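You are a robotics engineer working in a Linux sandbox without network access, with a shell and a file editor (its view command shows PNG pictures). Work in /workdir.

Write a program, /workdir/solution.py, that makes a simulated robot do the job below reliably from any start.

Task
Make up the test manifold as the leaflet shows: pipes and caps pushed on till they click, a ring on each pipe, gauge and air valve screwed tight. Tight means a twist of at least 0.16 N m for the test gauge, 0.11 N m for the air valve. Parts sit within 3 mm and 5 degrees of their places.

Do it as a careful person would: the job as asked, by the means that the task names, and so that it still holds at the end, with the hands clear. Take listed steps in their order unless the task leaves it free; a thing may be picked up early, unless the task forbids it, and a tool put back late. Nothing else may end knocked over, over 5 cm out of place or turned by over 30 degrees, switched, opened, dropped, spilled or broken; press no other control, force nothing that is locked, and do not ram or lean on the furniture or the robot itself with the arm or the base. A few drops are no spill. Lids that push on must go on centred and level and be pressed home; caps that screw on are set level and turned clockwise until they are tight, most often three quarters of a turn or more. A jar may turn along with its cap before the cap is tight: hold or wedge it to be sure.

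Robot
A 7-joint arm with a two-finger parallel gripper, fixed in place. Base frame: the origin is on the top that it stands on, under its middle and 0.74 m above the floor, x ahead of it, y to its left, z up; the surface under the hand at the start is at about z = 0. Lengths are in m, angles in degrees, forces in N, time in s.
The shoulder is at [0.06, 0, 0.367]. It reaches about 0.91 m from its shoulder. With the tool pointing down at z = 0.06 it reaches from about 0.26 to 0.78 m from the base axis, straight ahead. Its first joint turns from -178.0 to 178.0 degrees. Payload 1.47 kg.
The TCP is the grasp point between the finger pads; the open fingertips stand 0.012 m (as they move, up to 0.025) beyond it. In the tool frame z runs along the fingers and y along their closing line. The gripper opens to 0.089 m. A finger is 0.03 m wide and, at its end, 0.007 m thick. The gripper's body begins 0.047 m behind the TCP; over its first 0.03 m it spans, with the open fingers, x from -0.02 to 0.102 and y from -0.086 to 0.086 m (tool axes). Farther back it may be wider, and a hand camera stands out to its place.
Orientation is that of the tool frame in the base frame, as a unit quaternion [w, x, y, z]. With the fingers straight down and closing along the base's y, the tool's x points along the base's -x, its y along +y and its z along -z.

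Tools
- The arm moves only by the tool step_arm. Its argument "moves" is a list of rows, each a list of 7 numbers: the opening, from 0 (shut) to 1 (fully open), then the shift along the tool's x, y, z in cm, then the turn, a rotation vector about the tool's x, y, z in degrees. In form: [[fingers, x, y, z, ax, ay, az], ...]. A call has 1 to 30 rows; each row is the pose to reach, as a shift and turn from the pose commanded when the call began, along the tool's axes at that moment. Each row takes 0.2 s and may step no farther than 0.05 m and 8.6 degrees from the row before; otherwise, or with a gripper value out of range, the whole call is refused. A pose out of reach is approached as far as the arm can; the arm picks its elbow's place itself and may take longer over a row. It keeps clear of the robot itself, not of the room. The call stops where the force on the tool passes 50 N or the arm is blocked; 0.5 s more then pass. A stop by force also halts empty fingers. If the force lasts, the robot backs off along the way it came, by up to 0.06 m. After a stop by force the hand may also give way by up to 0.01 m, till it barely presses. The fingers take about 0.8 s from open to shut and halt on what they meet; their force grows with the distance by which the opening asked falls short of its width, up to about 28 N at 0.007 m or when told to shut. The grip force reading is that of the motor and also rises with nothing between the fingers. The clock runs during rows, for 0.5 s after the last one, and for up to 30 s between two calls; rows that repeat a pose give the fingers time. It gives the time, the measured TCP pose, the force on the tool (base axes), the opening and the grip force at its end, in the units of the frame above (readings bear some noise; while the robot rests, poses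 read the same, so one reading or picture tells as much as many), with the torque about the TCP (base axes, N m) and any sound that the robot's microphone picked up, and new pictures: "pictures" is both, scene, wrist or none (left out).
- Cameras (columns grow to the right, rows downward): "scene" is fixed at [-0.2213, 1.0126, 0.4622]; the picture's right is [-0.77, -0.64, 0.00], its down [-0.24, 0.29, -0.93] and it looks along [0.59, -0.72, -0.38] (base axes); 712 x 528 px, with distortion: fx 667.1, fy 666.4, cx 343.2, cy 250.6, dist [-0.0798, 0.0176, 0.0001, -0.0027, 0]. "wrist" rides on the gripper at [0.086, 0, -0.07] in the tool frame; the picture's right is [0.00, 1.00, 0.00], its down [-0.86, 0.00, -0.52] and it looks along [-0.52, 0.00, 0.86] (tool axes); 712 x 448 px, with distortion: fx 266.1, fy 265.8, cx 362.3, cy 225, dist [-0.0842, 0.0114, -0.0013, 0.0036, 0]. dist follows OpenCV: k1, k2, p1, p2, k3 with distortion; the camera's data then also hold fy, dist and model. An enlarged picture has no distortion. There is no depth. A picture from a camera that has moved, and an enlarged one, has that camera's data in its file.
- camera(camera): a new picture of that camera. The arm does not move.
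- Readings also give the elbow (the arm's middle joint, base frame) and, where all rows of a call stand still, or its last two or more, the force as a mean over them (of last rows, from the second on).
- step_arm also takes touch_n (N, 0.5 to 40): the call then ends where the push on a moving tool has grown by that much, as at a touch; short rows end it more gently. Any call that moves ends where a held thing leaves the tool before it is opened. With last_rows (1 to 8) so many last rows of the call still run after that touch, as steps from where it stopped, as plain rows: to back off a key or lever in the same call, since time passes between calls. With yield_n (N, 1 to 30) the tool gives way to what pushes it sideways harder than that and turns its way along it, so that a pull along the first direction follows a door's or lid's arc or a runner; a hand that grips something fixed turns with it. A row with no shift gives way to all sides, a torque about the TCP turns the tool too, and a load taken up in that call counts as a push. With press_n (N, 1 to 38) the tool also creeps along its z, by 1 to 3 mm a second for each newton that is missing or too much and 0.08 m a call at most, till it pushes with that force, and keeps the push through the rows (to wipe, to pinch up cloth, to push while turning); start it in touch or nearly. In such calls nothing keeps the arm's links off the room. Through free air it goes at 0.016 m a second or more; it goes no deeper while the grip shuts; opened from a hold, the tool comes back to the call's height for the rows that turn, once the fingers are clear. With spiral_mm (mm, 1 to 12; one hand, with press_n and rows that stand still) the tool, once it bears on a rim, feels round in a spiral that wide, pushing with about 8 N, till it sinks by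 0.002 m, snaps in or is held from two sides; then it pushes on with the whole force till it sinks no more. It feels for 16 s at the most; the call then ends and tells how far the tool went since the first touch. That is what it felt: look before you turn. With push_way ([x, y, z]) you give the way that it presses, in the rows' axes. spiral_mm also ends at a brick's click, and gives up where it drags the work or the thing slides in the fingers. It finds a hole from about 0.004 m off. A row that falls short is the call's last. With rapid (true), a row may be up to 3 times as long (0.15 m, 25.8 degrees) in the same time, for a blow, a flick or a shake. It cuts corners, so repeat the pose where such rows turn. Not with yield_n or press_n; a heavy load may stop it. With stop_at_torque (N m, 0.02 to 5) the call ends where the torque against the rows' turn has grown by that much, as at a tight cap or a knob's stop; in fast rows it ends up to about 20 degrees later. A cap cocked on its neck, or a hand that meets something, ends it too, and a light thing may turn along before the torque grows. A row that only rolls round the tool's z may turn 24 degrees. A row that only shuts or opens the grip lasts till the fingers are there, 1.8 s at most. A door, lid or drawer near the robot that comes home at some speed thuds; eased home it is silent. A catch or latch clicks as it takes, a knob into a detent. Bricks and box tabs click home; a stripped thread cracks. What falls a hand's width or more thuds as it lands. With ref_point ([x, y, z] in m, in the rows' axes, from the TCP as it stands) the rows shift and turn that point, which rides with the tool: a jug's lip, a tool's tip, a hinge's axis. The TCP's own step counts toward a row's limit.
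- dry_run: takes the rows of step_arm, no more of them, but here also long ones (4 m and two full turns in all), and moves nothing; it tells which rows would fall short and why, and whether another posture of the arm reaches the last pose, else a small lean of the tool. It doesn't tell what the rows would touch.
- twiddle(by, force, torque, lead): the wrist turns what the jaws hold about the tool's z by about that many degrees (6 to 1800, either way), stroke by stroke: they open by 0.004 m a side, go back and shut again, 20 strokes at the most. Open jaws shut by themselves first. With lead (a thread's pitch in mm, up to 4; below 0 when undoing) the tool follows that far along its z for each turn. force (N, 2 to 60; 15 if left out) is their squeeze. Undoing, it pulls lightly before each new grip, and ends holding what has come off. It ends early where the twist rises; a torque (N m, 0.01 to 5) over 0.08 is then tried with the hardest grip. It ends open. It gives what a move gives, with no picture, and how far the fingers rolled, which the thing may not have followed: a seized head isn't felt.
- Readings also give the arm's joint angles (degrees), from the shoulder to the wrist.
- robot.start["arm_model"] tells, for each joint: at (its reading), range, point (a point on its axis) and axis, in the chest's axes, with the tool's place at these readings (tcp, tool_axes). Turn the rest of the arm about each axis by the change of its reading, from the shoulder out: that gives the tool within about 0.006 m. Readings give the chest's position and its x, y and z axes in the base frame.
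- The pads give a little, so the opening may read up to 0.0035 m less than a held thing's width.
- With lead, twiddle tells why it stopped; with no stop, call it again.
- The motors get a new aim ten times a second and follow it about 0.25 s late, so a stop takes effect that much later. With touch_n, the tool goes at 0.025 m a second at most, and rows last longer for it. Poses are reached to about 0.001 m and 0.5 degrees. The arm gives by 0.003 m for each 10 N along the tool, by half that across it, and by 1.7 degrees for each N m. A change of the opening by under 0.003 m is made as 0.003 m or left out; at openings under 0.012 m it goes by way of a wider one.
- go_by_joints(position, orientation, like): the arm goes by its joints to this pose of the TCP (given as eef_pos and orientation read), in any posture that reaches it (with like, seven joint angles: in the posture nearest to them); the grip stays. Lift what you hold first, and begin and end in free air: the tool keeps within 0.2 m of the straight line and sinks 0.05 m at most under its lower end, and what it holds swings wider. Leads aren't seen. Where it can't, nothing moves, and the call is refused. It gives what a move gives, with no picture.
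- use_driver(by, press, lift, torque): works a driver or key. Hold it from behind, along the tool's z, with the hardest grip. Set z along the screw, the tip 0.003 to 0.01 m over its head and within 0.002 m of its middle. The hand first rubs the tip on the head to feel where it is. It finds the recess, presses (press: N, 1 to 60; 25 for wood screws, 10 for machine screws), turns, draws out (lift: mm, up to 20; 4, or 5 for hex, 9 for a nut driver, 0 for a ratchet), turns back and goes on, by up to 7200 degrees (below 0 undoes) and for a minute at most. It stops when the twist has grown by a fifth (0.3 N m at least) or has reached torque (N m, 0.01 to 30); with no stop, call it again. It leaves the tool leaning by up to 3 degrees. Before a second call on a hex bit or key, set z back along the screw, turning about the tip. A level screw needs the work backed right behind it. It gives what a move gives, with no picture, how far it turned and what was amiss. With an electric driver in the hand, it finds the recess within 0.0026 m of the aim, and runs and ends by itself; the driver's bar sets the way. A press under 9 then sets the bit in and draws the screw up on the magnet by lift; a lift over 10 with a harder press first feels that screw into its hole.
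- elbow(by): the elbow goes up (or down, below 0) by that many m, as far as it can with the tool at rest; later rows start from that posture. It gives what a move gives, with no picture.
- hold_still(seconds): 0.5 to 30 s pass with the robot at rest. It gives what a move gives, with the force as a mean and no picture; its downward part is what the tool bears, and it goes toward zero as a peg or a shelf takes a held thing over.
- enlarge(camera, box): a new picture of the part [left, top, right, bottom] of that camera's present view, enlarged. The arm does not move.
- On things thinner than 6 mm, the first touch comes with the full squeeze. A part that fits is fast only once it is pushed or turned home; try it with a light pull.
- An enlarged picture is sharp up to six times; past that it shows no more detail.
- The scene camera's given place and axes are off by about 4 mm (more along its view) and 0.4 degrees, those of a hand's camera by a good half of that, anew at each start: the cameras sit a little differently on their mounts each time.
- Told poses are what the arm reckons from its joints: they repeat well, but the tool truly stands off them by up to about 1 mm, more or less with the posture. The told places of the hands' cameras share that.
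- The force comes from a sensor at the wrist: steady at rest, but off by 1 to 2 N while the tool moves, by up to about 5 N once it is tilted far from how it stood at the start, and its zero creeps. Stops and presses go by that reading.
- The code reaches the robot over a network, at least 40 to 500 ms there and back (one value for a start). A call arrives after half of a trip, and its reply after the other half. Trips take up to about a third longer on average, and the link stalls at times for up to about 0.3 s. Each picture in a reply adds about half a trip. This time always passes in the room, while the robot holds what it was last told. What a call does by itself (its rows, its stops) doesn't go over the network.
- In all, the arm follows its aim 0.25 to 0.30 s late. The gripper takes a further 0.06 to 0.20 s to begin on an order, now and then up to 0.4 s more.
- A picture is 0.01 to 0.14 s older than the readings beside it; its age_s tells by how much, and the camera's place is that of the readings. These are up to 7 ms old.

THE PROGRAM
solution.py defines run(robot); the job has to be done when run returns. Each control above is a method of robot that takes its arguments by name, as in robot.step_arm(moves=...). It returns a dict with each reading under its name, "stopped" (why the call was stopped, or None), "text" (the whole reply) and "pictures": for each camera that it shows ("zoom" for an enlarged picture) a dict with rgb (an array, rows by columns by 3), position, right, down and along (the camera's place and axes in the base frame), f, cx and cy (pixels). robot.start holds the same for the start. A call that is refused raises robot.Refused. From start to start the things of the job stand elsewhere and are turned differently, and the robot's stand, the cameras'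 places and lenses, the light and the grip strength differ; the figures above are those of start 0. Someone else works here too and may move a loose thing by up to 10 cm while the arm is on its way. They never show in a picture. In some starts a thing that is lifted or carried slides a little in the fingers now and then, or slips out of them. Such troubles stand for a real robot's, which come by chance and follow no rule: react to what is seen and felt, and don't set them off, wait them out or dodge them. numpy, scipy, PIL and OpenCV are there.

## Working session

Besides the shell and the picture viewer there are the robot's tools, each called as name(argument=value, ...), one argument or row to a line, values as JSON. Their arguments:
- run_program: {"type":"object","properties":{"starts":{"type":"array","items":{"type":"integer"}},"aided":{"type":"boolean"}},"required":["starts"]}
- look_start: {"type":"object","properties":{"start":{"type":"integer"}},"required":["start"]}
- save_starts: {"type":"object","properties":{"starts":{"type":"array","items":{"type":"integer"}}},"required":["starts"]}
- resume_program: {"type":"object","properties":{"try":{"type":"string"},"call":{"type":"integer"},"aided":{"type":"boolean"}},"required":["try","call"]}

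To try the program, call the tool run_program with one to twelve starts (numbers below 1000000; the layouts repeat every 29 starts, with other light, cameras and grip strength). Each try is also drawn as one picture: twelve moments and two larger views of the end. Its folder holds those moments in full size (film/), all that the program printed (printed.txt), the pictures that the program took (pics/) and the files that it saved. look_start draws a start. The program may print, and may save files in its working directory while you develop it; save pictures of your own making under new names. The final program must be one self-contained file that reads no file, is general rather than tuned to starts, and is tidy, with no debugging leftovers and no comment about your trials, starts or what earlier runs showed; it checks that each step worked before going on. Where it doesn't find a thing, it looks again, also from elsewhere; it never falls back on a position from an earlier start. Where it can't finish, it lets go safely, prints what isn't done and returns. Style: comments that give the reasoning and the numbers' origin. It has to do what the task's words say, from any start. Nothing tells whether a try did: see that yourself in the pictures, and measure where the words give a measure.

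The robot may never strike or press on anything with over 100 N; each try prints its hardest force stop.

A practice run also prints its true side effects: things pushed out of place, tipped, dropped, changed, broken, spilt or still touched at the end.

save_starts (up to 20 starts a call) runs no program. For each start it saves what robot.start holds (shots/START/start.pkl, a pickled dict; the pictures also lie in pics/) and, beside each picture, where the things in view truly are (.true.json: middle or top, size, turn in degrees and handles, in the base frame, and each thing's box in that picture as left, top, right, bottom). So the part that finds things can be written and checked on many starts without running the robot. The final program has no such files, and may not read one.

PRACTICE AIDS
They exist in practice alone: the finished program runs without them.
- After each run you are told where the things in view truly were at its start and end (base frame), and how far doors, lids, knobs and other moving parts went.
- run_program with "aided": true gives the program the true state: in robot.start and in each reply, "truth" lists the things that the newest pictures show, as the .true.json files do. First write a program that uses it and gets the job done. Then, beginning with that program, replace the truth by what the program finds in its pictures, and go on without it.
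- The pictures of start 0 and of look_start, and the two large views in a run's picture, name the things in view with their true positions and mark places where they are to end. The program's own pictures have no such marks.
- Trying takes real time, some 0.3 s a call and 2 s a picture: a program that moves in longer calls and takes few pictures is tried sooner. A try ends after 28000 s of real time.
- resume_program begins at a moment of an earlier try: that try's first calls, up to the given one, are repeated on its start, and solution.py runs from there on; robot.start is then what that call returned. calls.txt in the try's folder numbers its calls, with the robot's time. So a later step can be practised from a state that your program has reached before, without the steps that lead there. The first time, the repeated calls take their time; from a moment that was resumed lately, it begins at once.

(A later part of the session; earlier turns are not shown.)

```bash
cd /workdir && ls src dev tmp | head -100 && wc -l src/*.py
```

```text
dev:
base.py
bm.py
c1.py
close.py
data.py
dbg.py
det.py
dims.py
dry.py
e1.py
e10.py
e2.py
e3.py
e4.py
e5.py
e6.py
e7.py
e8.py
e9.py
ed.py
fake.py
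hv.py
inh.py
ins.py
layouts.py
lib.py
log.py
pk.py
pl.py
pv.py
ringset.py
stress.py
tru.py
view.py
vis.py

src:
00_head.py
10_geom.py
20_kin.py
30_world.py
35_shapes.py
40_arm.py
50_eye.py
55_fit.py
60_bench.py
70_plan.py
80_scout.py
90_job.py

tmp:
a.png
a.txt
b.png
b.txt
cal.pkl
col.npy
dry.txt
g1.py
j1.py
m.png
m2.png
r1.py
r2.py
rs_016s0.pkl
rs_016s18.pkl
rs_016s2.pkl
rs_016s4.pkl
rs_016s6.pkl
rs_016s7.pkl
rs_016s8.pkl
rs_018s1.pkl
rs_018s10.pkl
rs_018s11.pkl
rs_018s12.pkl
rs_018s16.pkl
rs_018s3.pkl
rs_018s5.pkl
rs_018s9.pkl
src_016
src_018
src_021
src_023
t1.py
t2.py
t3.py
t4.py
t5.py
t6.py
t7.py
t8.py
t9.py
u1.py
u2.py
u3.py
u4.py
u5.py
    29 src/00_head.py
    90 src/10_geom.py
   133 src/20_kin.py
    79 src/30_world.py
   160 src/35_shapes.py
   219 src/40_arm.py
   156 src/50_eye.py
   224 src/55_fit.py
   134 src/60_bench.py
   238 src/70_plan.py
   200 src/80_scout.py
   345 src/90_job.py
  2007 total
```

```bash
cd /workdir && cat src/00_head.py src/10_geom.py src/30_world.py src/35_shapes.py
```

```text
"""Make up the test manifold: gauge, air valve, red pipes, blue pipes, rings, caps.

That is the leaflet's order. The hand camera surveys the bench; each part is
measured from close by, taken with a grip that is planned together with its
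fitting, measured again in the fingers, fitted by feel, and then checked.

Lengths are in m, forces in N and angles in degrees, except joint vectors (rad).
A pose is a 4 x 4 matrix in the base frame. Sizes of the parts, the board and the
hand are measured off enlarged pictures, unless the data sheet is named.
"""
import contextlib
import heapq
import itertools
from collections import namedtuple
from functools import cached_property, lru_cache

import cv2
import numpy as np
from scipy.spatial.transform import Rotation
from scipy.stats import qmc

MM = 0.001
X, Y, Z = np.eye(3)


class Setback(Exception):
    """A step did not work; it may be tried again after a fresh look."""


# ---------------------------------------------------------------- geometry

def unit(v):
    v = np.asarray(v, float)
    return v / np.maximum(np.linalg.norm(v, axis=-1, keepdims=True), 1e-12)


def pose_of(axes=None, position=(0, 0, 0)):
    pose = np.eye(4)
    if axes is not None:
        pose[:3, :3] = axes
    pose[:3, 3] = position
    return pose


def shift(by):
    return pose_of(position=by)


def turn(axis, degrees, about=(0, 0, 0)):
    """The motion that turns about a line through the point `about`."""
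    axes = Rotation.from_rotvec(unit(axis) * np.radians(degrees)).as_matrix()
    return pose_of(axes, np.asarray(about) - axes @ about)


def motion(twist):
    """The motion given by a rotation vector (rad) and a shift."""
    return pose_of(Rotation.from_rotvec(twist[:3]).as_matrix(), twist[3:])


def axes_from(y, z):
    """Right-handed axes with this z, and y as near to the given one as can be."""
    z = unit(z)
    x = unit(np.cross(y, z))
    return np.stack([x, np.cross(z, x), z], axis=1)


def swing(a, b, about=(0, 0, 0)):
    """The least turn that brings direction a onto direction b."""
    axis = np.cross(a, b)
    if np.linalg.norm(axis) < 1e-9:
        axis = np.cross(a, X if abs(a[0]) < 0.9 else Y)
    return turn(axis, angle_between(a, b), about)


def inverse(pose):
    return np.linalg.inv(pose)


def apply(pose, points):
    """Points carried by a pose, or by each of a stack of poses."""
    offset = pose[:3, 3] if pose.ndim == 2 else pose[:, None, :3, 3]
    return np.asarray(points) @ np.swapaxes(pose[..., :3, :3], -1, -2) + offset


def angle_between(a, b):
    return float(np.degrees(np.arccos(np.clip(unit(a) @ unit(b), -1, 1))))


def heading(v):
    return float(np.degrees(np.arctan2(v[1], v[0])))


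def bearing(degrees):
    return np.array([np.cos(np.radians(degrees)), np.sin(np.radians(degrees)), 0])


def leaning(azimuth, pitch):
    """Tool axes with the fingers down, swung by `pitch` toward the azimuth, which is
    also the way that the hand camera faces. The closing line stays level."""
    pitch = np.radians(pitch)
    return axes_from(bearing(azimuth + 90), np.sin(pitch) * bearing(azimuth) - np.cos(pitch) * Z)


def wrap(degrees, period=360):
    return (degrees + period / 2) % period - period / 2


def flat_distance(a, b):
    return float(np.hypot(a[0] - b[0], a[1] - b[1]))


def circle(radius, z, count, phase=0):
    return np.array([radius * bearing(phase + 360 * k / count) + z * Z for k in range(count)])


def grid(xs, ys, zs):
    return np.array(list(itertools.product(xs, ys, zs)), float)


# ---------------------------------------------------------------- keeping clear

# A box or, with a radius, a cylinder about the z of its pose.
Solid = namedtuple("Solid", "pose half radius")


def block(xs, ys, zs):
    limits = np.array([xs, ys, zs]) * MM
    return Solid(shift(limits.mean(1)), np.ptp(limits, axis=1) / 2, 0.0)


def post(x, y, diameter, zs):
    r = diameter / 2
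    return block((x - r, x + r), (y - r, y + r), zs)._replace(radius=r * MM)


def placed(pose, solids):
    return [solid._replace(pose=pose @ solid.pose) for solid in solids]


def distance_to(solids, points, horizon=0.15):
    """Each point's distance from the nearest solid, up to the horizon; negative inside."""
    flat = points.reshape(-1, 3).astype(np.float32)
    nearest = np.full(len(flat), horizon, np.float32)
    low, high = flat.min(0, initial=np.inf) - horizon, flat.max(0, initial=-np.inf) + horizon
    for pose, half, radius in solids:
        extent = np.abs(pose[:3, :3]) @ half
        if (pose[:3, 3] + extent < low).any() or (pose[:3, 3] - extent > high).any():
            continue
        local = pose[:3, :3].T.astype(np.float32) @ (flat - pose[:3, 3].astype(np.float32)).T
        dx, dy, dz = np.abs(local) - (half - (radius, radius, 0)).astype(np.float32)[:, None]
        side = np.hypot(np.maximum(dx, 0), np.maximum(dy, 0)) + np.minimum(np.maximum(dx, dy), 0) - radius
        away = np.hypot(np.maximum(side, 0), np.maximum(dz, 0)) + np.minimum(np.maximum(side, dz), 0)
        nearest = np.minimum(nearest, away)
    return nearest.reshape(points.shape[:-1])


def crossings(solids, starts, end, grow=-0.3 * MM):
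    """Which solids (rows) lie across the straight lines from the starts to the end. Unless
    told otherwise they are shrunk a little, so that a point on a surface is not hidden by it."""
    if not solids:
        return np.zeros((0, len(starts)), bool)
    poses, halves, radii = map(np.array, zip(*solids))
    to_solid = poses[:, :3, 3] - end
    off_line = (to_solid ** 2).sum(1)[:, None] - (to_solid @ unit(starts - end).T) ** 2
    crossed = off_line < ((halves + grow) ** 2).sum(1)[:, None]
    solid, line = np.nonzero(crossed)
    start, way = (np.einsum("ni,nij->nj", v, poses[solid, :3, :3])
                  for v in (starts[line] - poses[solid, :3, 3], end - starts[line]))
    limits = (np.multiply.outer((-1, 1), np.maximum(halves[solid] + grow, 0)) - start) / (way + 1e-12)
    enter, leave = np.maximum(limits.min(0).max(1), 0), np.minimum(limits.max(0).min(1), 1)
    nearest = np.clip(-(start * way)[:, :2].sum(1) / ((way ** 2)[:, :2].sum(1) + 1e-12), enter, leave)
    off_axis = np.linalg.norm((start + nearest[:, None] * way)[:, :2], axis=1)
    crossed[solid, line] = (enter < leave) & ((off_axis < radii[solid] + grow) | (radii[solid] == 0))
    return crossed


def hand_solids(opening):
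    """The pads, their links and the gripper's body, as they block the hand camera's view."""
    inner, tip = opening / MM / 2, fingertip(opening) / MM + 1
    finger = [block((-17, 17), (inner - 0.5, inner + 15), (tip - 46, tip)),
              block((-17, 17), (inner + 5, inner + 55), (tip - 90, tip - 36))]
    return finger + placed(turn(Z, 180), finger) + [block((-22, 31), (-52, 52), (-100, -46))]


def hand_clearance(solids, poses, opening):
    """For each tool pose, the hand's gap to the solids and its height over the bench."""
    balls = hand_balls(round(opening / MM))
    centres = apply(poses, balls[:, :3])
    return ((distance_to(solids, centres, 0.05) - balls[:, 3]).min(-1),
            (centres[..., 2] - balls[:, 3]).min(-1))


# The robot's own stand: foot, plate, pole, and the arm's column up to the shoulder.
STAND = [post(0, 0, 210, (0, 60)), block((-145, 135), (-122, 222), (58, 101)),
         post(-100, 180, 90, (100, 1200)), post(60, 0, 130, (100, 280)),
         post(60, 0, 200, (280, 430))]


# ---------------------------------------------------------------- what the things look like

# PLAIN is none of the colours before it; SHINY may look like any of them.
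BLACK, BRASS, COPPER, RED, BLUE, WHITE, PLAIN, SHINY = range(8)
Piece = namedtuple("Piece", "colour corners solid")
Thing = namedtuple("Thing", "shape pose")


def at(x=0, y=0, z=0, axis=Z):
    return shift(np.array([x, y, z]) * MM) @ swing(Z, axis)


def lathe(colour, profile, pose=at(), sides=24):
    """A turned piece. The profile lists (diameter, height) in mm, from the foot round to the top."""
    corners = np.array([circle(d / 2, z, sides) for d, z in profile]) * MM
    diameters, heights = np.array(profile).T
    solid = post(0, 0, diameters.max(), (heights.min(), heights.max()))
    return Piece(colour, apply(pose, corners), placed(pose, [solid])[0])


def rod(colour, diameter, low, high, pose=at(), sides=24):
    return lathe(colour, [(0, low), (diameter, low), (diameter, high), (0, high)], pose, sides)


def slab(colour, xs, ys, zs, pose=at()):
    solid, = placed(pose, [block(xs, ys, zs)])
    cube = np.array([circle(r * np.sqrt(2), z, 4, 45) for r, z in ((0, -1), (1, -1), (1, 1), (0, 1))])
    return Piece(colour, apply(solid.pose, cube * solid.half), solid)


UPRIGHT, LYING = at(), turn(X, 90)


class Shape:
    """Pieces, as samples along their edges and spots on their faces.

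    `colour` is what gives the thing away, `fold` the least turn about z after which it
    looks the same (0: any), `rests` lists how it may be laid out, `falls` how else it may
    land, and `likeness` is how well the real thing matches at best.
    """

    def __init__(self, name, colour, pieces, spacing=2, fold=0, rests=(UPRIGHT,), falls=(), likeness=1):
        self.name, self.colour, self.pieces, self.likeness = name, colour, pieces, likeness
        self.spacing, self.fold, self.rests, self.falls = spacing * MM, fold, rests, falls
        self.solids = [piece.solid for piece in pieces]
        self.corners = np.vstack([piece.corners.reshape(-1, 3) for piece in pieces])
        self.middle = (self.corners.min(0) + self.corners.max(0)) / 2
        self.radius = np.linalg.norm(self.corners - self.middle, axis=1).max()
        self.width = max(2 * piece.solid.half[:2].min() for piece in pieces if piece.colour == colour)
        edges, facets = [], []
        for index, (colour, corners, _) in enumerate(pieces):
            beside = np.roll(corners, -1, 1)
            areas = np.cross(beside[1:] - corners[:-1], corners[1:] - beside[:-1])
            normals = np.pad(unit(areas), ((1, 1), (0, 0), (0, 0)))
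            label = np.full(corners.shape, (index, colour, 0))
            edges += [np.stack(columns, 2).reshape(-1, 5, 3) for columns in (
                (corners, beside, normals[:-1], normals[1:], label),
                (corners[:-1], corners[1:], normals[1:-1], np.roll(normals[1:-1], 1, 1), label[1:]))]
            facets.append(np.stack((corners[:-1], beside[:-1], corners[1:], beside[1:], areas,
                                    label[1:]), 2).reshape(-1, 6, 3))

        edges = np.vstack(edges)
        lengths = np.linalg.norm(edges[:, 1] - edges[:, 0], axis=1)
        counts = np.ceil(lengths / self.spacing - 1e-6).astype(int)
        along = np.concatenate([(np.arange(n) + 0.5) / n for n in counts])[:, None]
        start, end, left, right, label = np.swapaxes(edges.repeat(counts, 0), 0, 1)
        self.edge_points, self.edge_ways = start + along * (end - start), unit(end - start)
        self.edge_sides, self.edge_labels = np.array([left, right]), label[:, :2].astype(int)
        self.edge_sharp = (left * right).sum(1) < np.cos(np.radians(28))

        facets = np.vstack(facets)
        areas = np.cumsum(np.linalg.norm(facets[:, 4], axis=1))
        u, v, w = qmc.Halton(3, scramble=False).random(int(areas[-1] / (2 * self.spacing) ** 2)).T
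        a, b, c, d, area, label = np.swapaxes(facets[np.searchsorted(areas, u * areas[-1])], 0, 1)
        v, w = v[:, None], w[:, None]
        self.spots = (1 - w) * (a + v * (b - a)) + w * (c + v * (d - c))
        self.spot_normals, self.spot_labels = unit(area), label[:, :2].astype(int)
        self.heart = self.spots[self.spot_labels[:, 1] == self.colour].mean(0)


def centre_of(thing):
    return apply(thing.pose, thing.shape.middle)


def solids_of(things):
    return [solid for shape, pose in things for solid in placed(pose, shape.solids)]


# Every part has its origin at the end that goes on first, and z along its axis.
PLANK = 18      # the thickness of the board and of both blocks
THREAD = lathe(BRASS, [(0, 0), (11.2, 0), (12.3, 1), (12.3, 12)])
GAUGE = Shape("test gauge", BLACK, [
    THREAD, slab(BRASS, (-6.9, 6.9), (-6.9, 6.9), (12, 28)),
    lathe(BLACK, [(0, -12), (49.6, -12), (51.8, -11), (51.8, 12), (46, 12)], at(z=52, axis=-Y), 36),
    lathe(PLAIN, [(46, 12), (0, 12)], at(z=52, axis=-Y), 36)], 2, 360,
    [LYING, turn(X, -90), UPRIGHT], [turn(Y, angle) for angle in (67, -67, 75, -75)])      # on its rim
VALVE = Shape("air valve", BRASS, [
    THREAD, rod(BRASS, 20.7, 12, 25.8, sides=6), lathe(BRASS, [(7, 25.8), (7, 38)]),
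    lathe(BLACK, [(0, 38), (9.6, 38), (9.6, 48), (8, 49), (0, 49)])], 1.5, 60, [LYING, UPRIGHT])
PIPES = RED_PIPE, BLUE_PIPE = [
    Shape(name, colour, [lathe(colour, [(12, 0), (15.9, 0), (15.9, 85), (12, 85)])], 2, 0, falls=[LYING])
    for name, colour in (("red pipe", RED), ("blue pipe", BLUE))]
# A ring's shadow fills a third of its surroundings, and passes for black.
RING = Shape("ring", BLACK, [lathe(BLACK, [(17.4, 8.4), (17.4, 0), (20.4, 0), (20.4, 8.4)]),
                             lathe(SHINY, [(20.4, 8.4), (17.4, 8.4)])], 1.2, 0, falls=[LYING], likeness=0.7)
CAP = Shape("cap", BRASS, [lathe(BRASS, [(21, 3.3), (24.5, 3.3), (24.5, 23), (20.4, 27), (0, 27)]),
                           lathe(PLAIN, [(0, 0), (21, 0), (21, 3.3)])], 1.5, 0, [UPRIGHT, LYING], [turn(X, 180)])
THREADED = GAUGE, VALVE
KIT = {GAUGE: 1, VALVE: 1, RED_PIPE: 2, BLUE_PIPE: 2, RING: 4, CAP: 4}

# The board's frame has x along the headers, away from the link pipe, and y toward HOT.
GAUGE_PORT, VALVE_PORT = (-65, 40), (-110, -40)
BARBS = [((25, 40), RED), ((115, 40), RED), ((-20, -40), BLUE), ((70, -40), BLUE)]
PORT_TOP, SHOULDER, BARB_TOP = 70, 82, 99.6


def port(x, y):
    return [lathe(BRASS, [(22, 42), (22, PORT_TOP - 1), (20, PORT_TOP), (13.5, PORT_TOP)], at(x, y))]


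def barb(x, y):
    return [rod(BRASS, 21.8, SHOULDER - 2, SHOULDER, at(x, y)),
            lathe(BRASS, [(11.3, SHOULDER), (11.3, 95), (9.5, BARB_TOP), (7.3, BARB_TOP)], at(x, y))]


def manifold():
    pieces = [slab(PLAIN, (-170, 170), (-80, 80), (0, 18)),
              lathe(PLAIN, [(11, -45), (11, 45)], at(-153, 0, 38, Y)),
              *port(*GAUGE_PORT), *port(*VALVE_PORT)]
    for y, clips in ((40, (-88, 140)), (-40, (-65, 120))):
        header = at(0, y, 38, X)
        pieces += [lathe(COPPER, [(28, -126), (28, 146), (20, 152), (0, 154)], header),
                   rod(BRASS, 34, -141, -126, header @ turn(Z, 30), 6)]
        for x in clips:
            pieces += [lathe(BLACK, [(31, x - 5), (31, x + 5)], header),
                       slab(BLACK, (x - 5, x + 5), (y - 24, y + 24), (18, 25))]
    for (x, y), colour in BARBS:
        pieces += [*barb(x, y), rod(BRASS, 20, 54, 76, at(x, y), 6),
                   slab(colour, (x - 4, x + 4), (y - 20, y - 15), (52, 78))]
    return pieces


MANIFOLD = Shape("manifold", COPPER, manifold(), 4, 360)
PORT, BARB = Shape("port", BRASS, port(0, 0)), Shape("barb", BRASS, barb(0, 0))

# Things that only have to be left alone. The leaflet is an A3 sheet, half covered by print.
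LEAFLET = Shape("leaflet", WHITE, [slab(WHITE, (-210, 210), (0, 4), (0, 299), at(y=-96) @ turn(X, -28)),
                                   slab(WHITE, (-210, 210), (-96, 96), (0, 4))], 10, 360, likeness=0.5)
GAUGE_BLOCK = Shape("gauge block", BLACK, [slab(PLAIN, (-70, 70), (-35, 35), (0, PLANK))] + [
    lathe(BLACK, [(13.5, PLANK), (0, PLANK)], at(x)) for x in (-35, 45)], 2, 360)
PEGS = [((-25, 30), RED_PIPE), ((25, -30), RED_PIPE), ((25, 30), BLUE_PIPE), ((-25, -30), BLUE_PIPE)]
PEG_BLOCK = Shape("peg block", PLAIN, [slab(PLAIN, (-50, 50), (-55, 55), (0, PLANK))] + [
    rod(PLAIN, 11, PLANK, 34, at(*place)) for place, _ in PEGS], 4, 180)
# On their pegs the pipes hide each other, so they are first looked for as one thing.
PIPE_SET = Shape("pipes", RED, [rod(pipe.colour, 15.9, 0, 85, at(*place))
                                for place, pipe in PEGS], 3, 180)
TAPE, SPOOL = (Shape(name, BLUE, [lathe(BLUE, [(outer, 0), (outer, height), (inner, height)])], 4)
               for name, outer, inner, height in (("tape roll", 116, 76, 48), ("spool", 54, 24, 16)))
```

```bash
cd /workdir && cat src/60_bench.py src/70_plan.py
```

```text
# ---------------------------------------------------------------- what is where

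# Large things are found first, since they hide small ones and have pieces that look like them.
SMALL_THINGS = [[PIPE_SET], [GAUGE, TAPE, SPOOL, RED_PIPE, BLUE_PIPE], [CAP, VALVE], [RING]]
TIERS = [[MANIFOLD], [LEAFLET], *SMALL_THINGS, [GAUGE_BLOCK]]
LIKELY = 0.36       # six tenths of both colour and outline
SURE = 0.55         # a grade that knots and shadows do not get


class Bench:
    """What is known of the things on the bench."""

    def __init__(self):
        self.loose = []         # things in the base frame, the manifold among them
        self.fitted = {}        # for each step, its part in the board's frame

    def all(self, *shapes):
        return [thing for thing in self.loose if thing.shape in shapes]

    @property
    def manifold(self):
        return self.all(MANIFOLD)[0]

    @property
    def board(self):
        return self.manifold.pose

    def things(self, but=None):
        fitted = [moved(part, board.pose) for board in self.all(MANIFOLD)
                  for step, part in self.fitted.items() if step is not but]
        return [thing for thing in self.loose if thing is not but] + fitted

    def solids(self, but=None):
        return STAND + solids_of(self.things(but))

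    def replace(self, old, new):
        self.loose = [thing for thing in (*self.loose, new) if thing and thing is not old]

    def in_reach(self, points):
        """The kit is laid out round the board; farther off come the floor and the next bench."""
        if not self.all(MANIFOLD):
            return np.ones(len(points), bool)
        return (np.abs(apply(inverse(self.board), points)[:, :2]) < (0.6, 0.42)).all(1)

    def coloured(self, *colours):
        """The solids of all known pieces in these colours, and the robot's stand."""
        return STAND + [solid for shape, pose in self.things() for piece in shape.pieces
                        if piece.colour in colours for solid in placed(pose, [piece.solid])]

    def candidates(self, shape, pictures, fallen):
        """Resting things that would account for patches of the shape's colour, with their grades."""
        solids, found, sure = self.solids(), [], []
        for picture in pictures:
            pixels = picture.patches(shape, self.coloured(*range(PLAIN)))
            pixels = pixels[self.in_reach(picture.on_level(pixels, 0))]
            for pixel, below in zip(pixels, picture.on_level(pixels, 0)):
                if crossings(solids_of(sure), below[None], picture.pose[:3, 3], 2 * MM).any():
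                    continue
                for thing in (block_guesses(picture, pixel, pixels) if shape is GAUGE_BLOCK
                              else guesses(shape, picture, pixel, solids, fallen)):
                    if views := views_of(thing, pictures, solids):
                        found.append(settle(thing, views, solids))
                sure = [thing for mark, thing in found if mark > SURE]
                if sure and shape not in KIT:
                    return found
        if fallen and not sure:
            found += self.propped(shape, pictures)
        return found

    def propped(self, shape, pictures):
        """The like for a part that leans on something or lies on top of it. It is tried
        wherever along a patch's ray most pictures show its colour."""
        solids, alike = self.solids(), self.coloured(shape.colour)
        patches = [(picture, picture.patches(shape, alike)) for picture in pictures]
        places = np.vstack([picture.on_level(pixels, z * MM) for picture, pixels in patches for z in range(4, 130, 4)])
        places = places[self.in_reach(places) & (distance_to(solids, places) > MM)]
        star = 0.35 * shape.width * np.vstack([np.eye(3), -np.eye(3)])
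        votes = sum(picture.colour_at(places[:, None] + star, shape.colour).mean(1) * picture.shows(places, solids)
                    * picture.shows(picture.on_level(picture.project(places), 0), alike) for picture in pictures)
        for _ in range(4):
            if votes.max(initial=0) < 1.1:
                return
            place = places[votes.argmax()]
            votes[np.linalg.norm(places - place, axis=1) < shape.radius] = 0
            views = [picture for picture in pictures if picture.shows(place[None], solids)[0]][:4]
            thing = tumble(shape, place, views, solids)
            # So free a pose always fits a little better than a resting one.
            mark = 0.9 * grade(thing, views, solids)
            yield mark, thing
            if mark > SURE:
                return

    def admit(self, candidates):
        """Takes in the believable candidates, the best first, where there is room for them."""
        for mark, thing in sorted(candidates, key=lambda pair: -pair[0]):
            overlap = distance_to(self.solids(), apply(thing.pose, thing.shape.spots[:200])) < -MM / 2
            twin = any(np.linalg.norm(centre_of(other) - centre_of(thing)) < 12 * MM
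                       for other in self.all(thing.shape))
            if mark > LIKELY and overlap.mean() < 0.1 and not twin and self.lacks(thing.shape):
                self.loose += ([Thing(pipe, thing.pose @ at(*place)) for place, pipe in PEGS]
                               if thing.shape is PIPE_SET else [thing])

    def lacks(self, shape):
        if shape is PIPE_SET:
            return not any(thing.shape in PIPES for thing in self.things())
        return sum(thing.shape is shape for thing in self.things()) < KIT.get(shape, 1)

    def update(self, pictures, tiers=TIERS, fallen=None):
        """Corrects the things that the pictures should show, forgets parts that are gone, and
        adds missing things. Parts of the `fallen` shape may lie any way."""
        for shapes in tiers if pictures else []:
            known = self.all(*shapes)
            for thing in known:
                solids = self.solids(thing)
                views = views_of(thing, pictures, solids)
                if views:
                    mark, better = measure(thing, views, solids)
                    self.replace(thing, better if mark > LIKELY else None)
            self.admit([pair for shape in shapes if self.lacks(shape)
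                        for pair in self.candidates(shape, pictures, shape is fallen)])
            # Other things count as standing where they stood until they are seen elsewhere.
            self.loose += [thing for thing in known if thing.shape not in KIT and self.lacks(thing.shape)]
        self.place_peg_block()

    def place_peg_block(self):
        """The peg block is of the bench's wood too; it lies under the pipes, which stand on
        the corners of a 50 x 60 mm rectangle."""
        feet = [pipe.pose[:3, 3] * (1, 1, 0) for pipe in self.all(*PIPES)]
        for a, b, c in itertools.permutations(feet, 3):
            if np.allclose([flat_distance(*pair) / MM for pair in ((a, b), (b, c), (a, c))], (50, 60, 78), atol=4):
                self.loose = [thing for thing in self.loose if thing.shape is not PEG_BLOCK]
                self.loose.append(Thing(PEG_BLOCK, shift((a + c) / 2) @ turn(Z, heading(b - a))))


# ---------------------------------------------------------------- choosing grips

# One step of the leaflet. Heights are those of the part's foot in mm: where it meets its
# counterpart, where the fingers leave it, and where it ends.
Step = namedtuple("Step", "shape place mouth release home")

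# A thread catches 8 mm inside its port. The pipe keeps the hand from taking a ring lower than 102.
STEPS = ([Step(GAUGE, GAUGE_PORT, PORT_TOP, 62, 58), Step(VALVE, VALVE_PORT, PORT_TOP, 62, 58)]
         + [Step(RED_PIPE if colour == RED else BLUE_PIPE, place, BARB_TOP, SHOULDER, SHOULDER)
            for place, colour in BARBS]
         + [Step(RING, place, SHOULDER + 85, 102, SHOULDER) for place, _ in BARBS]
         + [Step(CAP, place, SHOULDER + 85, 145, 145) for place, _ in BARBS])

# The gauge is tight 7 degrees short of three whole turns, and its dial is to face the front.
GAUGE_START = -7
FIRST_TURN = 10           # a thread that is only set in comes out at 3 N; turned this far, it holds 10
AWKWARD = 5.5             # a plan's cost; turning a lying valve upright takes 4 at the best
STAND_OFF = 25 * MM       # the gap at which a held part and its place are measured
RAKE_STROKE = 35 * MM     # a part that rolls goes half as far, and then leaves the fingertips

# In the part's frame: the closing line, the width (mm), and points for the pads to cover.
# A hold that is not firm serves only to move the part to free bench.
Hold = namedtuple("Hold", "across width zone firm", defaults=[True])
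# The tool's pose in the part's frame, and the part's width between the pads.
Grip = namedtuple("Grip", "tool width firm", defaults=[True])
# A tool pose at which a part is taken or left, and the straight way up from there.
Reach = namedtuple("Reach", "cost tool grip way", defaults=[Z])
SHUT = Grip(None, 0)


def stretch(a, b):
    return np.linspace(a, b, 7) * MM


def round_holds(width, low, high):
    return [Hold(bearing(angle), width, stretch(low * Z, high * Z)) for angle in range(0, 180, 15)]


HOLDS = {
    GAUGE: [Hold(Y, 24, apply(at(z=56, axis=Y), circle(10 * MM, 0, 8)))]
    + [Hold(turn(Y, angle)[:3, 0], 52, stretch((0, -10, 52), (0, 10, 52))) for angle in range(-45, 46, 15)],
    VALVE: [Hold(bearing(angle), 18 if angle % 60 else 20.7, stretch(14 * Z, 25 * Z)) for angle in range(0, 180, 30)]
    + [Hold(turn(bearing(angle + 90), askew)[:3, :3] @ bearing(angle), 23, stretch(14 * Z, 25 * Z), False)
       for angle in (0, 60, 120) for askew in (-20, 20)]
    + [Hold(Z, 49, circle(3 * MM, 24.5 * MM, 8), False)],
    RED_PIPE: round_holds(16, 55, 83), BLUE_PIPE: round_holds(16, 55, 83),
    RING: round_holds(20.4, 0, 8.4), CAP: round_holds(24.5, 8, 23)}


def opening_for(width):
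    """6 mm a side is three times what the hand may be off."""
    return width + 12 * MM


def grips(thing):
    """The ways to take a thing, with their costs. Each covers as much of a hold as it can
    with the tips 2 mm above what the thing rests on, and leaves a thread bare."""
    shape, pose = thing
    floor = apply(pose, shape.corners)[:, 2].min() + 2 * MM
    offsets = grid(range(-14, 15), [0], range(0, 25)) * MM
    thread = circle(5 * MM, 11 * MM, 8)
    for hold, side, pitch in itertools.product(HOLDS[shape], (1, -1), range(-60, 61, 15)):
        across, width = pose[:3, :3] @ hold.across * side, hold.width * MM
        if abs(across[2]) > 0.55:
            continue
        axes = axes_from(across, across * across[2] - Z) @ turn(Y, pitch)[:3, :3]
        tips = apply(pose, hold.zone.mean(0)) + offsets @ axes.T

        def depth(points):
            x, _, z = np.moveaxis((apply(pose, points) - tips[:, None]) @ axes, 2, 0)
            return np.minimum(PAD_HALF_WIDTH - np.abs(x), -z)

        cover = ramp(depth(hold.zone), 0, 5 * MM).mean(1) - 2 * np.linalg.norm(offsets, axis=1)
        cover[tips[:, 2] - np.abs(axes[2, :2]) @ (PAD_HALF_WIDTH, opening_for(width) / 2 + 7 * MM) < floor] = 0
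        usual = np.argmax(cover * (shape not in THREADED or depth(thread).max(1) <= 0))
        # In a tight spot the pads may cover the thread, or hold with one of their edges.
        for best in {usual} | {np.argmax(cover * band) for band in (1, offsets[:, 0] > 9 * MM, offsets[:, 0] < -9 * MM)}:
            tool = inverse(pose) @ pose_of(axes, tips[best] - axes[:, 2] * fingertip(width))
            if cover[best] > 0.25:
                cost = 2 * (1 - cover[best]) + (pitch / 55) ** 2 + 3 * abs(across[2])
                yield cost + (2 * (best != usual) if hold.firm else 4), Grip(tool, width, hold.firm)


def lifted(pose, height, way=Z):
    return shift(height * way) @ pose


def way_out(tool):
    """Upward, but along the pads: the lower one of a slanted pair would hook the part."""
    return unit(Z - tool[2, 1] * tool[:3, 1])


def bearing_on(point, axes):
    """The tool pose at which the lowest spot of the shut fingertips is at a point."""
    tips = grid((-PAD_HALF_WIDTH, PAD_HALF_WIDTH), (-7 * MM, 7 * MM), [fingertip(0)]) @ axes.T
    return pose_of(axes, point - tips[tips[:, 2] < tips[:, 2].min() + MM / 2].mean(0))


def travel_of(step):
    return (step.mouth - step.release) * MM


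def rise_of(shape):
    """A lift that takes a part, or the fingertips, well over a neighbour of its kind."""
    return 0.11 if shape in PIPES else 0.07


class Planner:
    """Finds poses that the hand can come down on in a straight line."""

    def __init__(self, arm, bench):
        self.arm, self.bench = arm, bench
        self.failed = []        # tool poses at which a pickup or a fitting did not work

    def workable(self, reaches, solids, rise):
        """The reaches with room for the hand and a posture for the arm, the cheapest first.
        Each test adds to the cost, and is made only when a reach's turn has come."""

        def room(reach):
            way_down = np.array([lifted(reach.tool, rise * part, reach.way) for part in (0, 0.25, 0.5, 1)])
            gap, height = np.min([np.min(hand_clearance(solids, poses, opening), axis=1) for poses, opening in (
                (way_down, opening_for(reach.grip.width)), (way_down[:1], reach.grip.width))], axis=0)
            failures = sum(np.abs((reach.tool - tool) * (1, 1, 1, 40)).max() < 0.4 for tool in self.failed)
            return 2 * ramp(gap, 12 * MM, MM) ** 2 + failures if min(gap, height) > MM else np.inf

        def ease(reach):
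            found = self.arm.posture_for([lifted(reach.tool, height, reach.way) for height in (rise, -5 * MM)])
            return max(0, found[1] - 1) if found else np.inf        # an easy posture costs under 1

        queue = sorted((reach.cost, index, (room, ease)) for index, reach in enumerate(reaches))
        while queue and queue[0][0] < np.inf:
            cost, index, tests = heapq.heappop(queue)
            if tests:
                heapq.heappush(queue, (cost + tests[0](reaches[index]), index, tests[1:]))
            else:
                yield reaches[index]._replace(cost=cost)

    def pickups(self, part):
        things = [part]
        if part.shape in (*PIPES, RING):       # alike at both ends
            things += spun(part, [180], part.pose[:3, 1])
            things = [thing for thing in things if thing.pose[2, 2] > -0.5]
        reaches = [Reach(cost, thing.pose @ grip.tool, grip, way_out(thing.pose @ grip.tool))
                   for thing in things for cost, grip in grips(thing)]
        if part.shape not in PIPES:
            # Along leaning fingers, a part comes out from under the edge of the robot's stand.
            reaches += [Reach(cost + 1, tool, grip, -tool[:3, 2]) for cost, tool, grip, _ in reaches if tool[2, 2] > -0.9]
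        return self.workable(reaches, self.bench.solids(part), rise_of(part.shape))

    def fitting(self, step, grip, any_way=False):
        """The best reach at which to fit a part so held; None if there is none."""
        lean = angle_between(grip.tool[:3, 2], -Z)
        if lean > 77 or not grip.firm:
            return None
        seat = self.bench.board @ at(*step.place, step.release)
        yaws = [GAUGE_START] if step.shape is GAUGE and not any_way else range(0, 360, 15)
        # The fingers close round a ring's or cap's own pipe, so that one is no obstacle.
        solids = [solid for solid in self.bench.solids()
                  if flat_distance(solid.pose[:3, 3], seat[:3, 3]) > 5 * MM or solid.pose[2, 3] < BARB_TOP * MM]
        if step.shape in THREADED:
            solids += placed(turn(Z, FIRST_TURN, seat[:3, 3]), solids)
        # The camera should see the mouth past the part, and a gauge's stem past its dial.
        lens = apply(grip.tool, LENS)
        hidden = crossings(step.shape.solids, circle(8 * MM, -STAND_OFF, 8), lens).any(0).mean()
        if step.shape is GAUGE:
            hidden += 4 * crossings(GAUGE.solids[2:], circle(6 * MM, 6 * MM, 8), lens).any(0).mean()
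        cost = (lean / 55) ** 2 + 3 * abs(grip.tool[2, 1]) + hidden
        reaches = [Reach(cost, seat @ turn(Z, yaw) @ grip.tool, grip) for yaw in yaws]
        return next(self.workable(reaches, solids, travel_of(step) + STAND_OFF), None)

    def direct(self, part, step, any_way=False):
        """The best pickup that also lets the part be fitted, with the cost of both; or None."""
        best, first = None, np.inf
        for pickup in self.pickups(part):
            if best and pickup.cost > min(best.cost - 0.2, first + 1):
                break
            fitting = self.fitting(step, pickup.grip, any_way)
            if fitting and not (best and best.cost < pickup.cost + fitting.cost):
                best, first = pickup._replace(cost=pickup.cost + fitting.cost), min(first, pickup.cost)
        return best

    def lay_downs(self, shape, grip, but=None):
        """The reaches at which to lay a part so held on free bench."""
        solids = self.bench.solids(but)
        spots = apply(self.bench.board, grid(np.arange(-0.4, 0.41, 0.02), np.arange(-0.22, 0.15, 0.02), [0]))
        room = distance_to(solids, spots + np.array([[10], [70]])[..., None] * MM * Z, 0.09).min(0)
        # The hand can lean every way at about 0.45 m from the arm's column.
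        costs = 20 * (0.09 - room) + 4 * np.abs(np.linalg.norm((spots - self.arm.kin.shoulder)[:, :2], axis=1) - 0.45)
        reaches = []
        for _ in range(3):
            best = costs.argmin()
            for rest, roll, yaw in itertools.product(shape.rests, range(0, 360, shape.fold or 15), range(0, 360, 30)):
                pose = turn(Z, yaw) @ rest @ turn(Z, roll) @ shift(-shape.middle)
                height = -apply(pose, shape.corners)[:, 2].min()
                tool = shift(spots[best] + height * Z) @ pose @ grip.tool
                steady = height < 15 * MM or shape in PIPES
                if steady and abs(tool[2, 1]) < 0.13 and tool[2, 2] < -0.45 and room[best] > shape.radius:
                    reaches.append(Reach(costs[best], tool, grip))
            costs[np.linalg.norm(spots - spots[best], axis=1) < 0.12] = np.inf
        return self.workable(reaches, solids, rise_of(shape))

    def rakes(self, part):
        """For a low part that lies too close to something to be gripped: the reaches at which the
        shut fingers bear on its top, each with a stroke that draws it toward free bench."""
        solids, spots = self.bench.solids(part), apply(part.pose, part.shape.spots[:200])
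        top = np.r_[apply(part.pose, part.shape.heart)[:2], spots[:, 2].max()]
        reaches = [Reach(slant / 20, bearing_on(top, leaning(azimuth, slant) @ turn(Z, spin)[:3, :3]), SHUT)
                   for azimuth in range(0, 360, 30) for slant in (0, 20, 40) for spin in range(0, 360, 45 if slant else 360)]

        def gaps(shifts):
            return distance_to(solids, spots + shifts[:, None], 0.07).min(1)

        # Room counts at the heights of the fingertips, the pads and the knuckles.
        strokes = sorted((RAKE_STROKE * bearing(azimuth) for azimuth in range(0, 360, 15)),
                         key=lambda stroke: -gaps(stroke + grid([0], [0], (5, 30, 60)) * MM).sum())
        for stroke in strokes if np.ptp(spots[:, 2]) < 30 * MM else []:
            path = np.linspace(0 * stroke, stroke, 6)
            on_the_way = gaps(path + 2 * MM * Z)
            if on_the_way.min() > min(on_the_way[0], MM) - MM:
                swept = [solid for by in path for solid in placed(shift(-by), solids)]
                yield from ((reach, stroke) for reach in self.workable(reaches, swept, rise_of(part.shape)))

    def plan(self, part, step):
        """A pickup and, where no grip serves well for the fitting too, a way to lay the part
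        down so that one does. A gauge that faces another way is the last resort."""
        direct = self.direct(part, step)
        if direct and direct.cost < AWKWARD:
            return direct, None
        for pickup in itertools.islice(self.pickups(part), 20):
            for lay_down in itertools.islice(self.lay_downs(part.shape, pickup.grip, part), 24):
                self.bench.replace(part, laid := Thing(part.shape, lay_down.tool @ inverse(pickup.grip.tool)))
                serves = self.direct(laid, step)
                self.bench.replace(laid, part)
                if serves and serves.cost < AWKWARD - 1:
                    return pickup, lay_down
        return direct or self.direct(part, step, any_way=True), None
```

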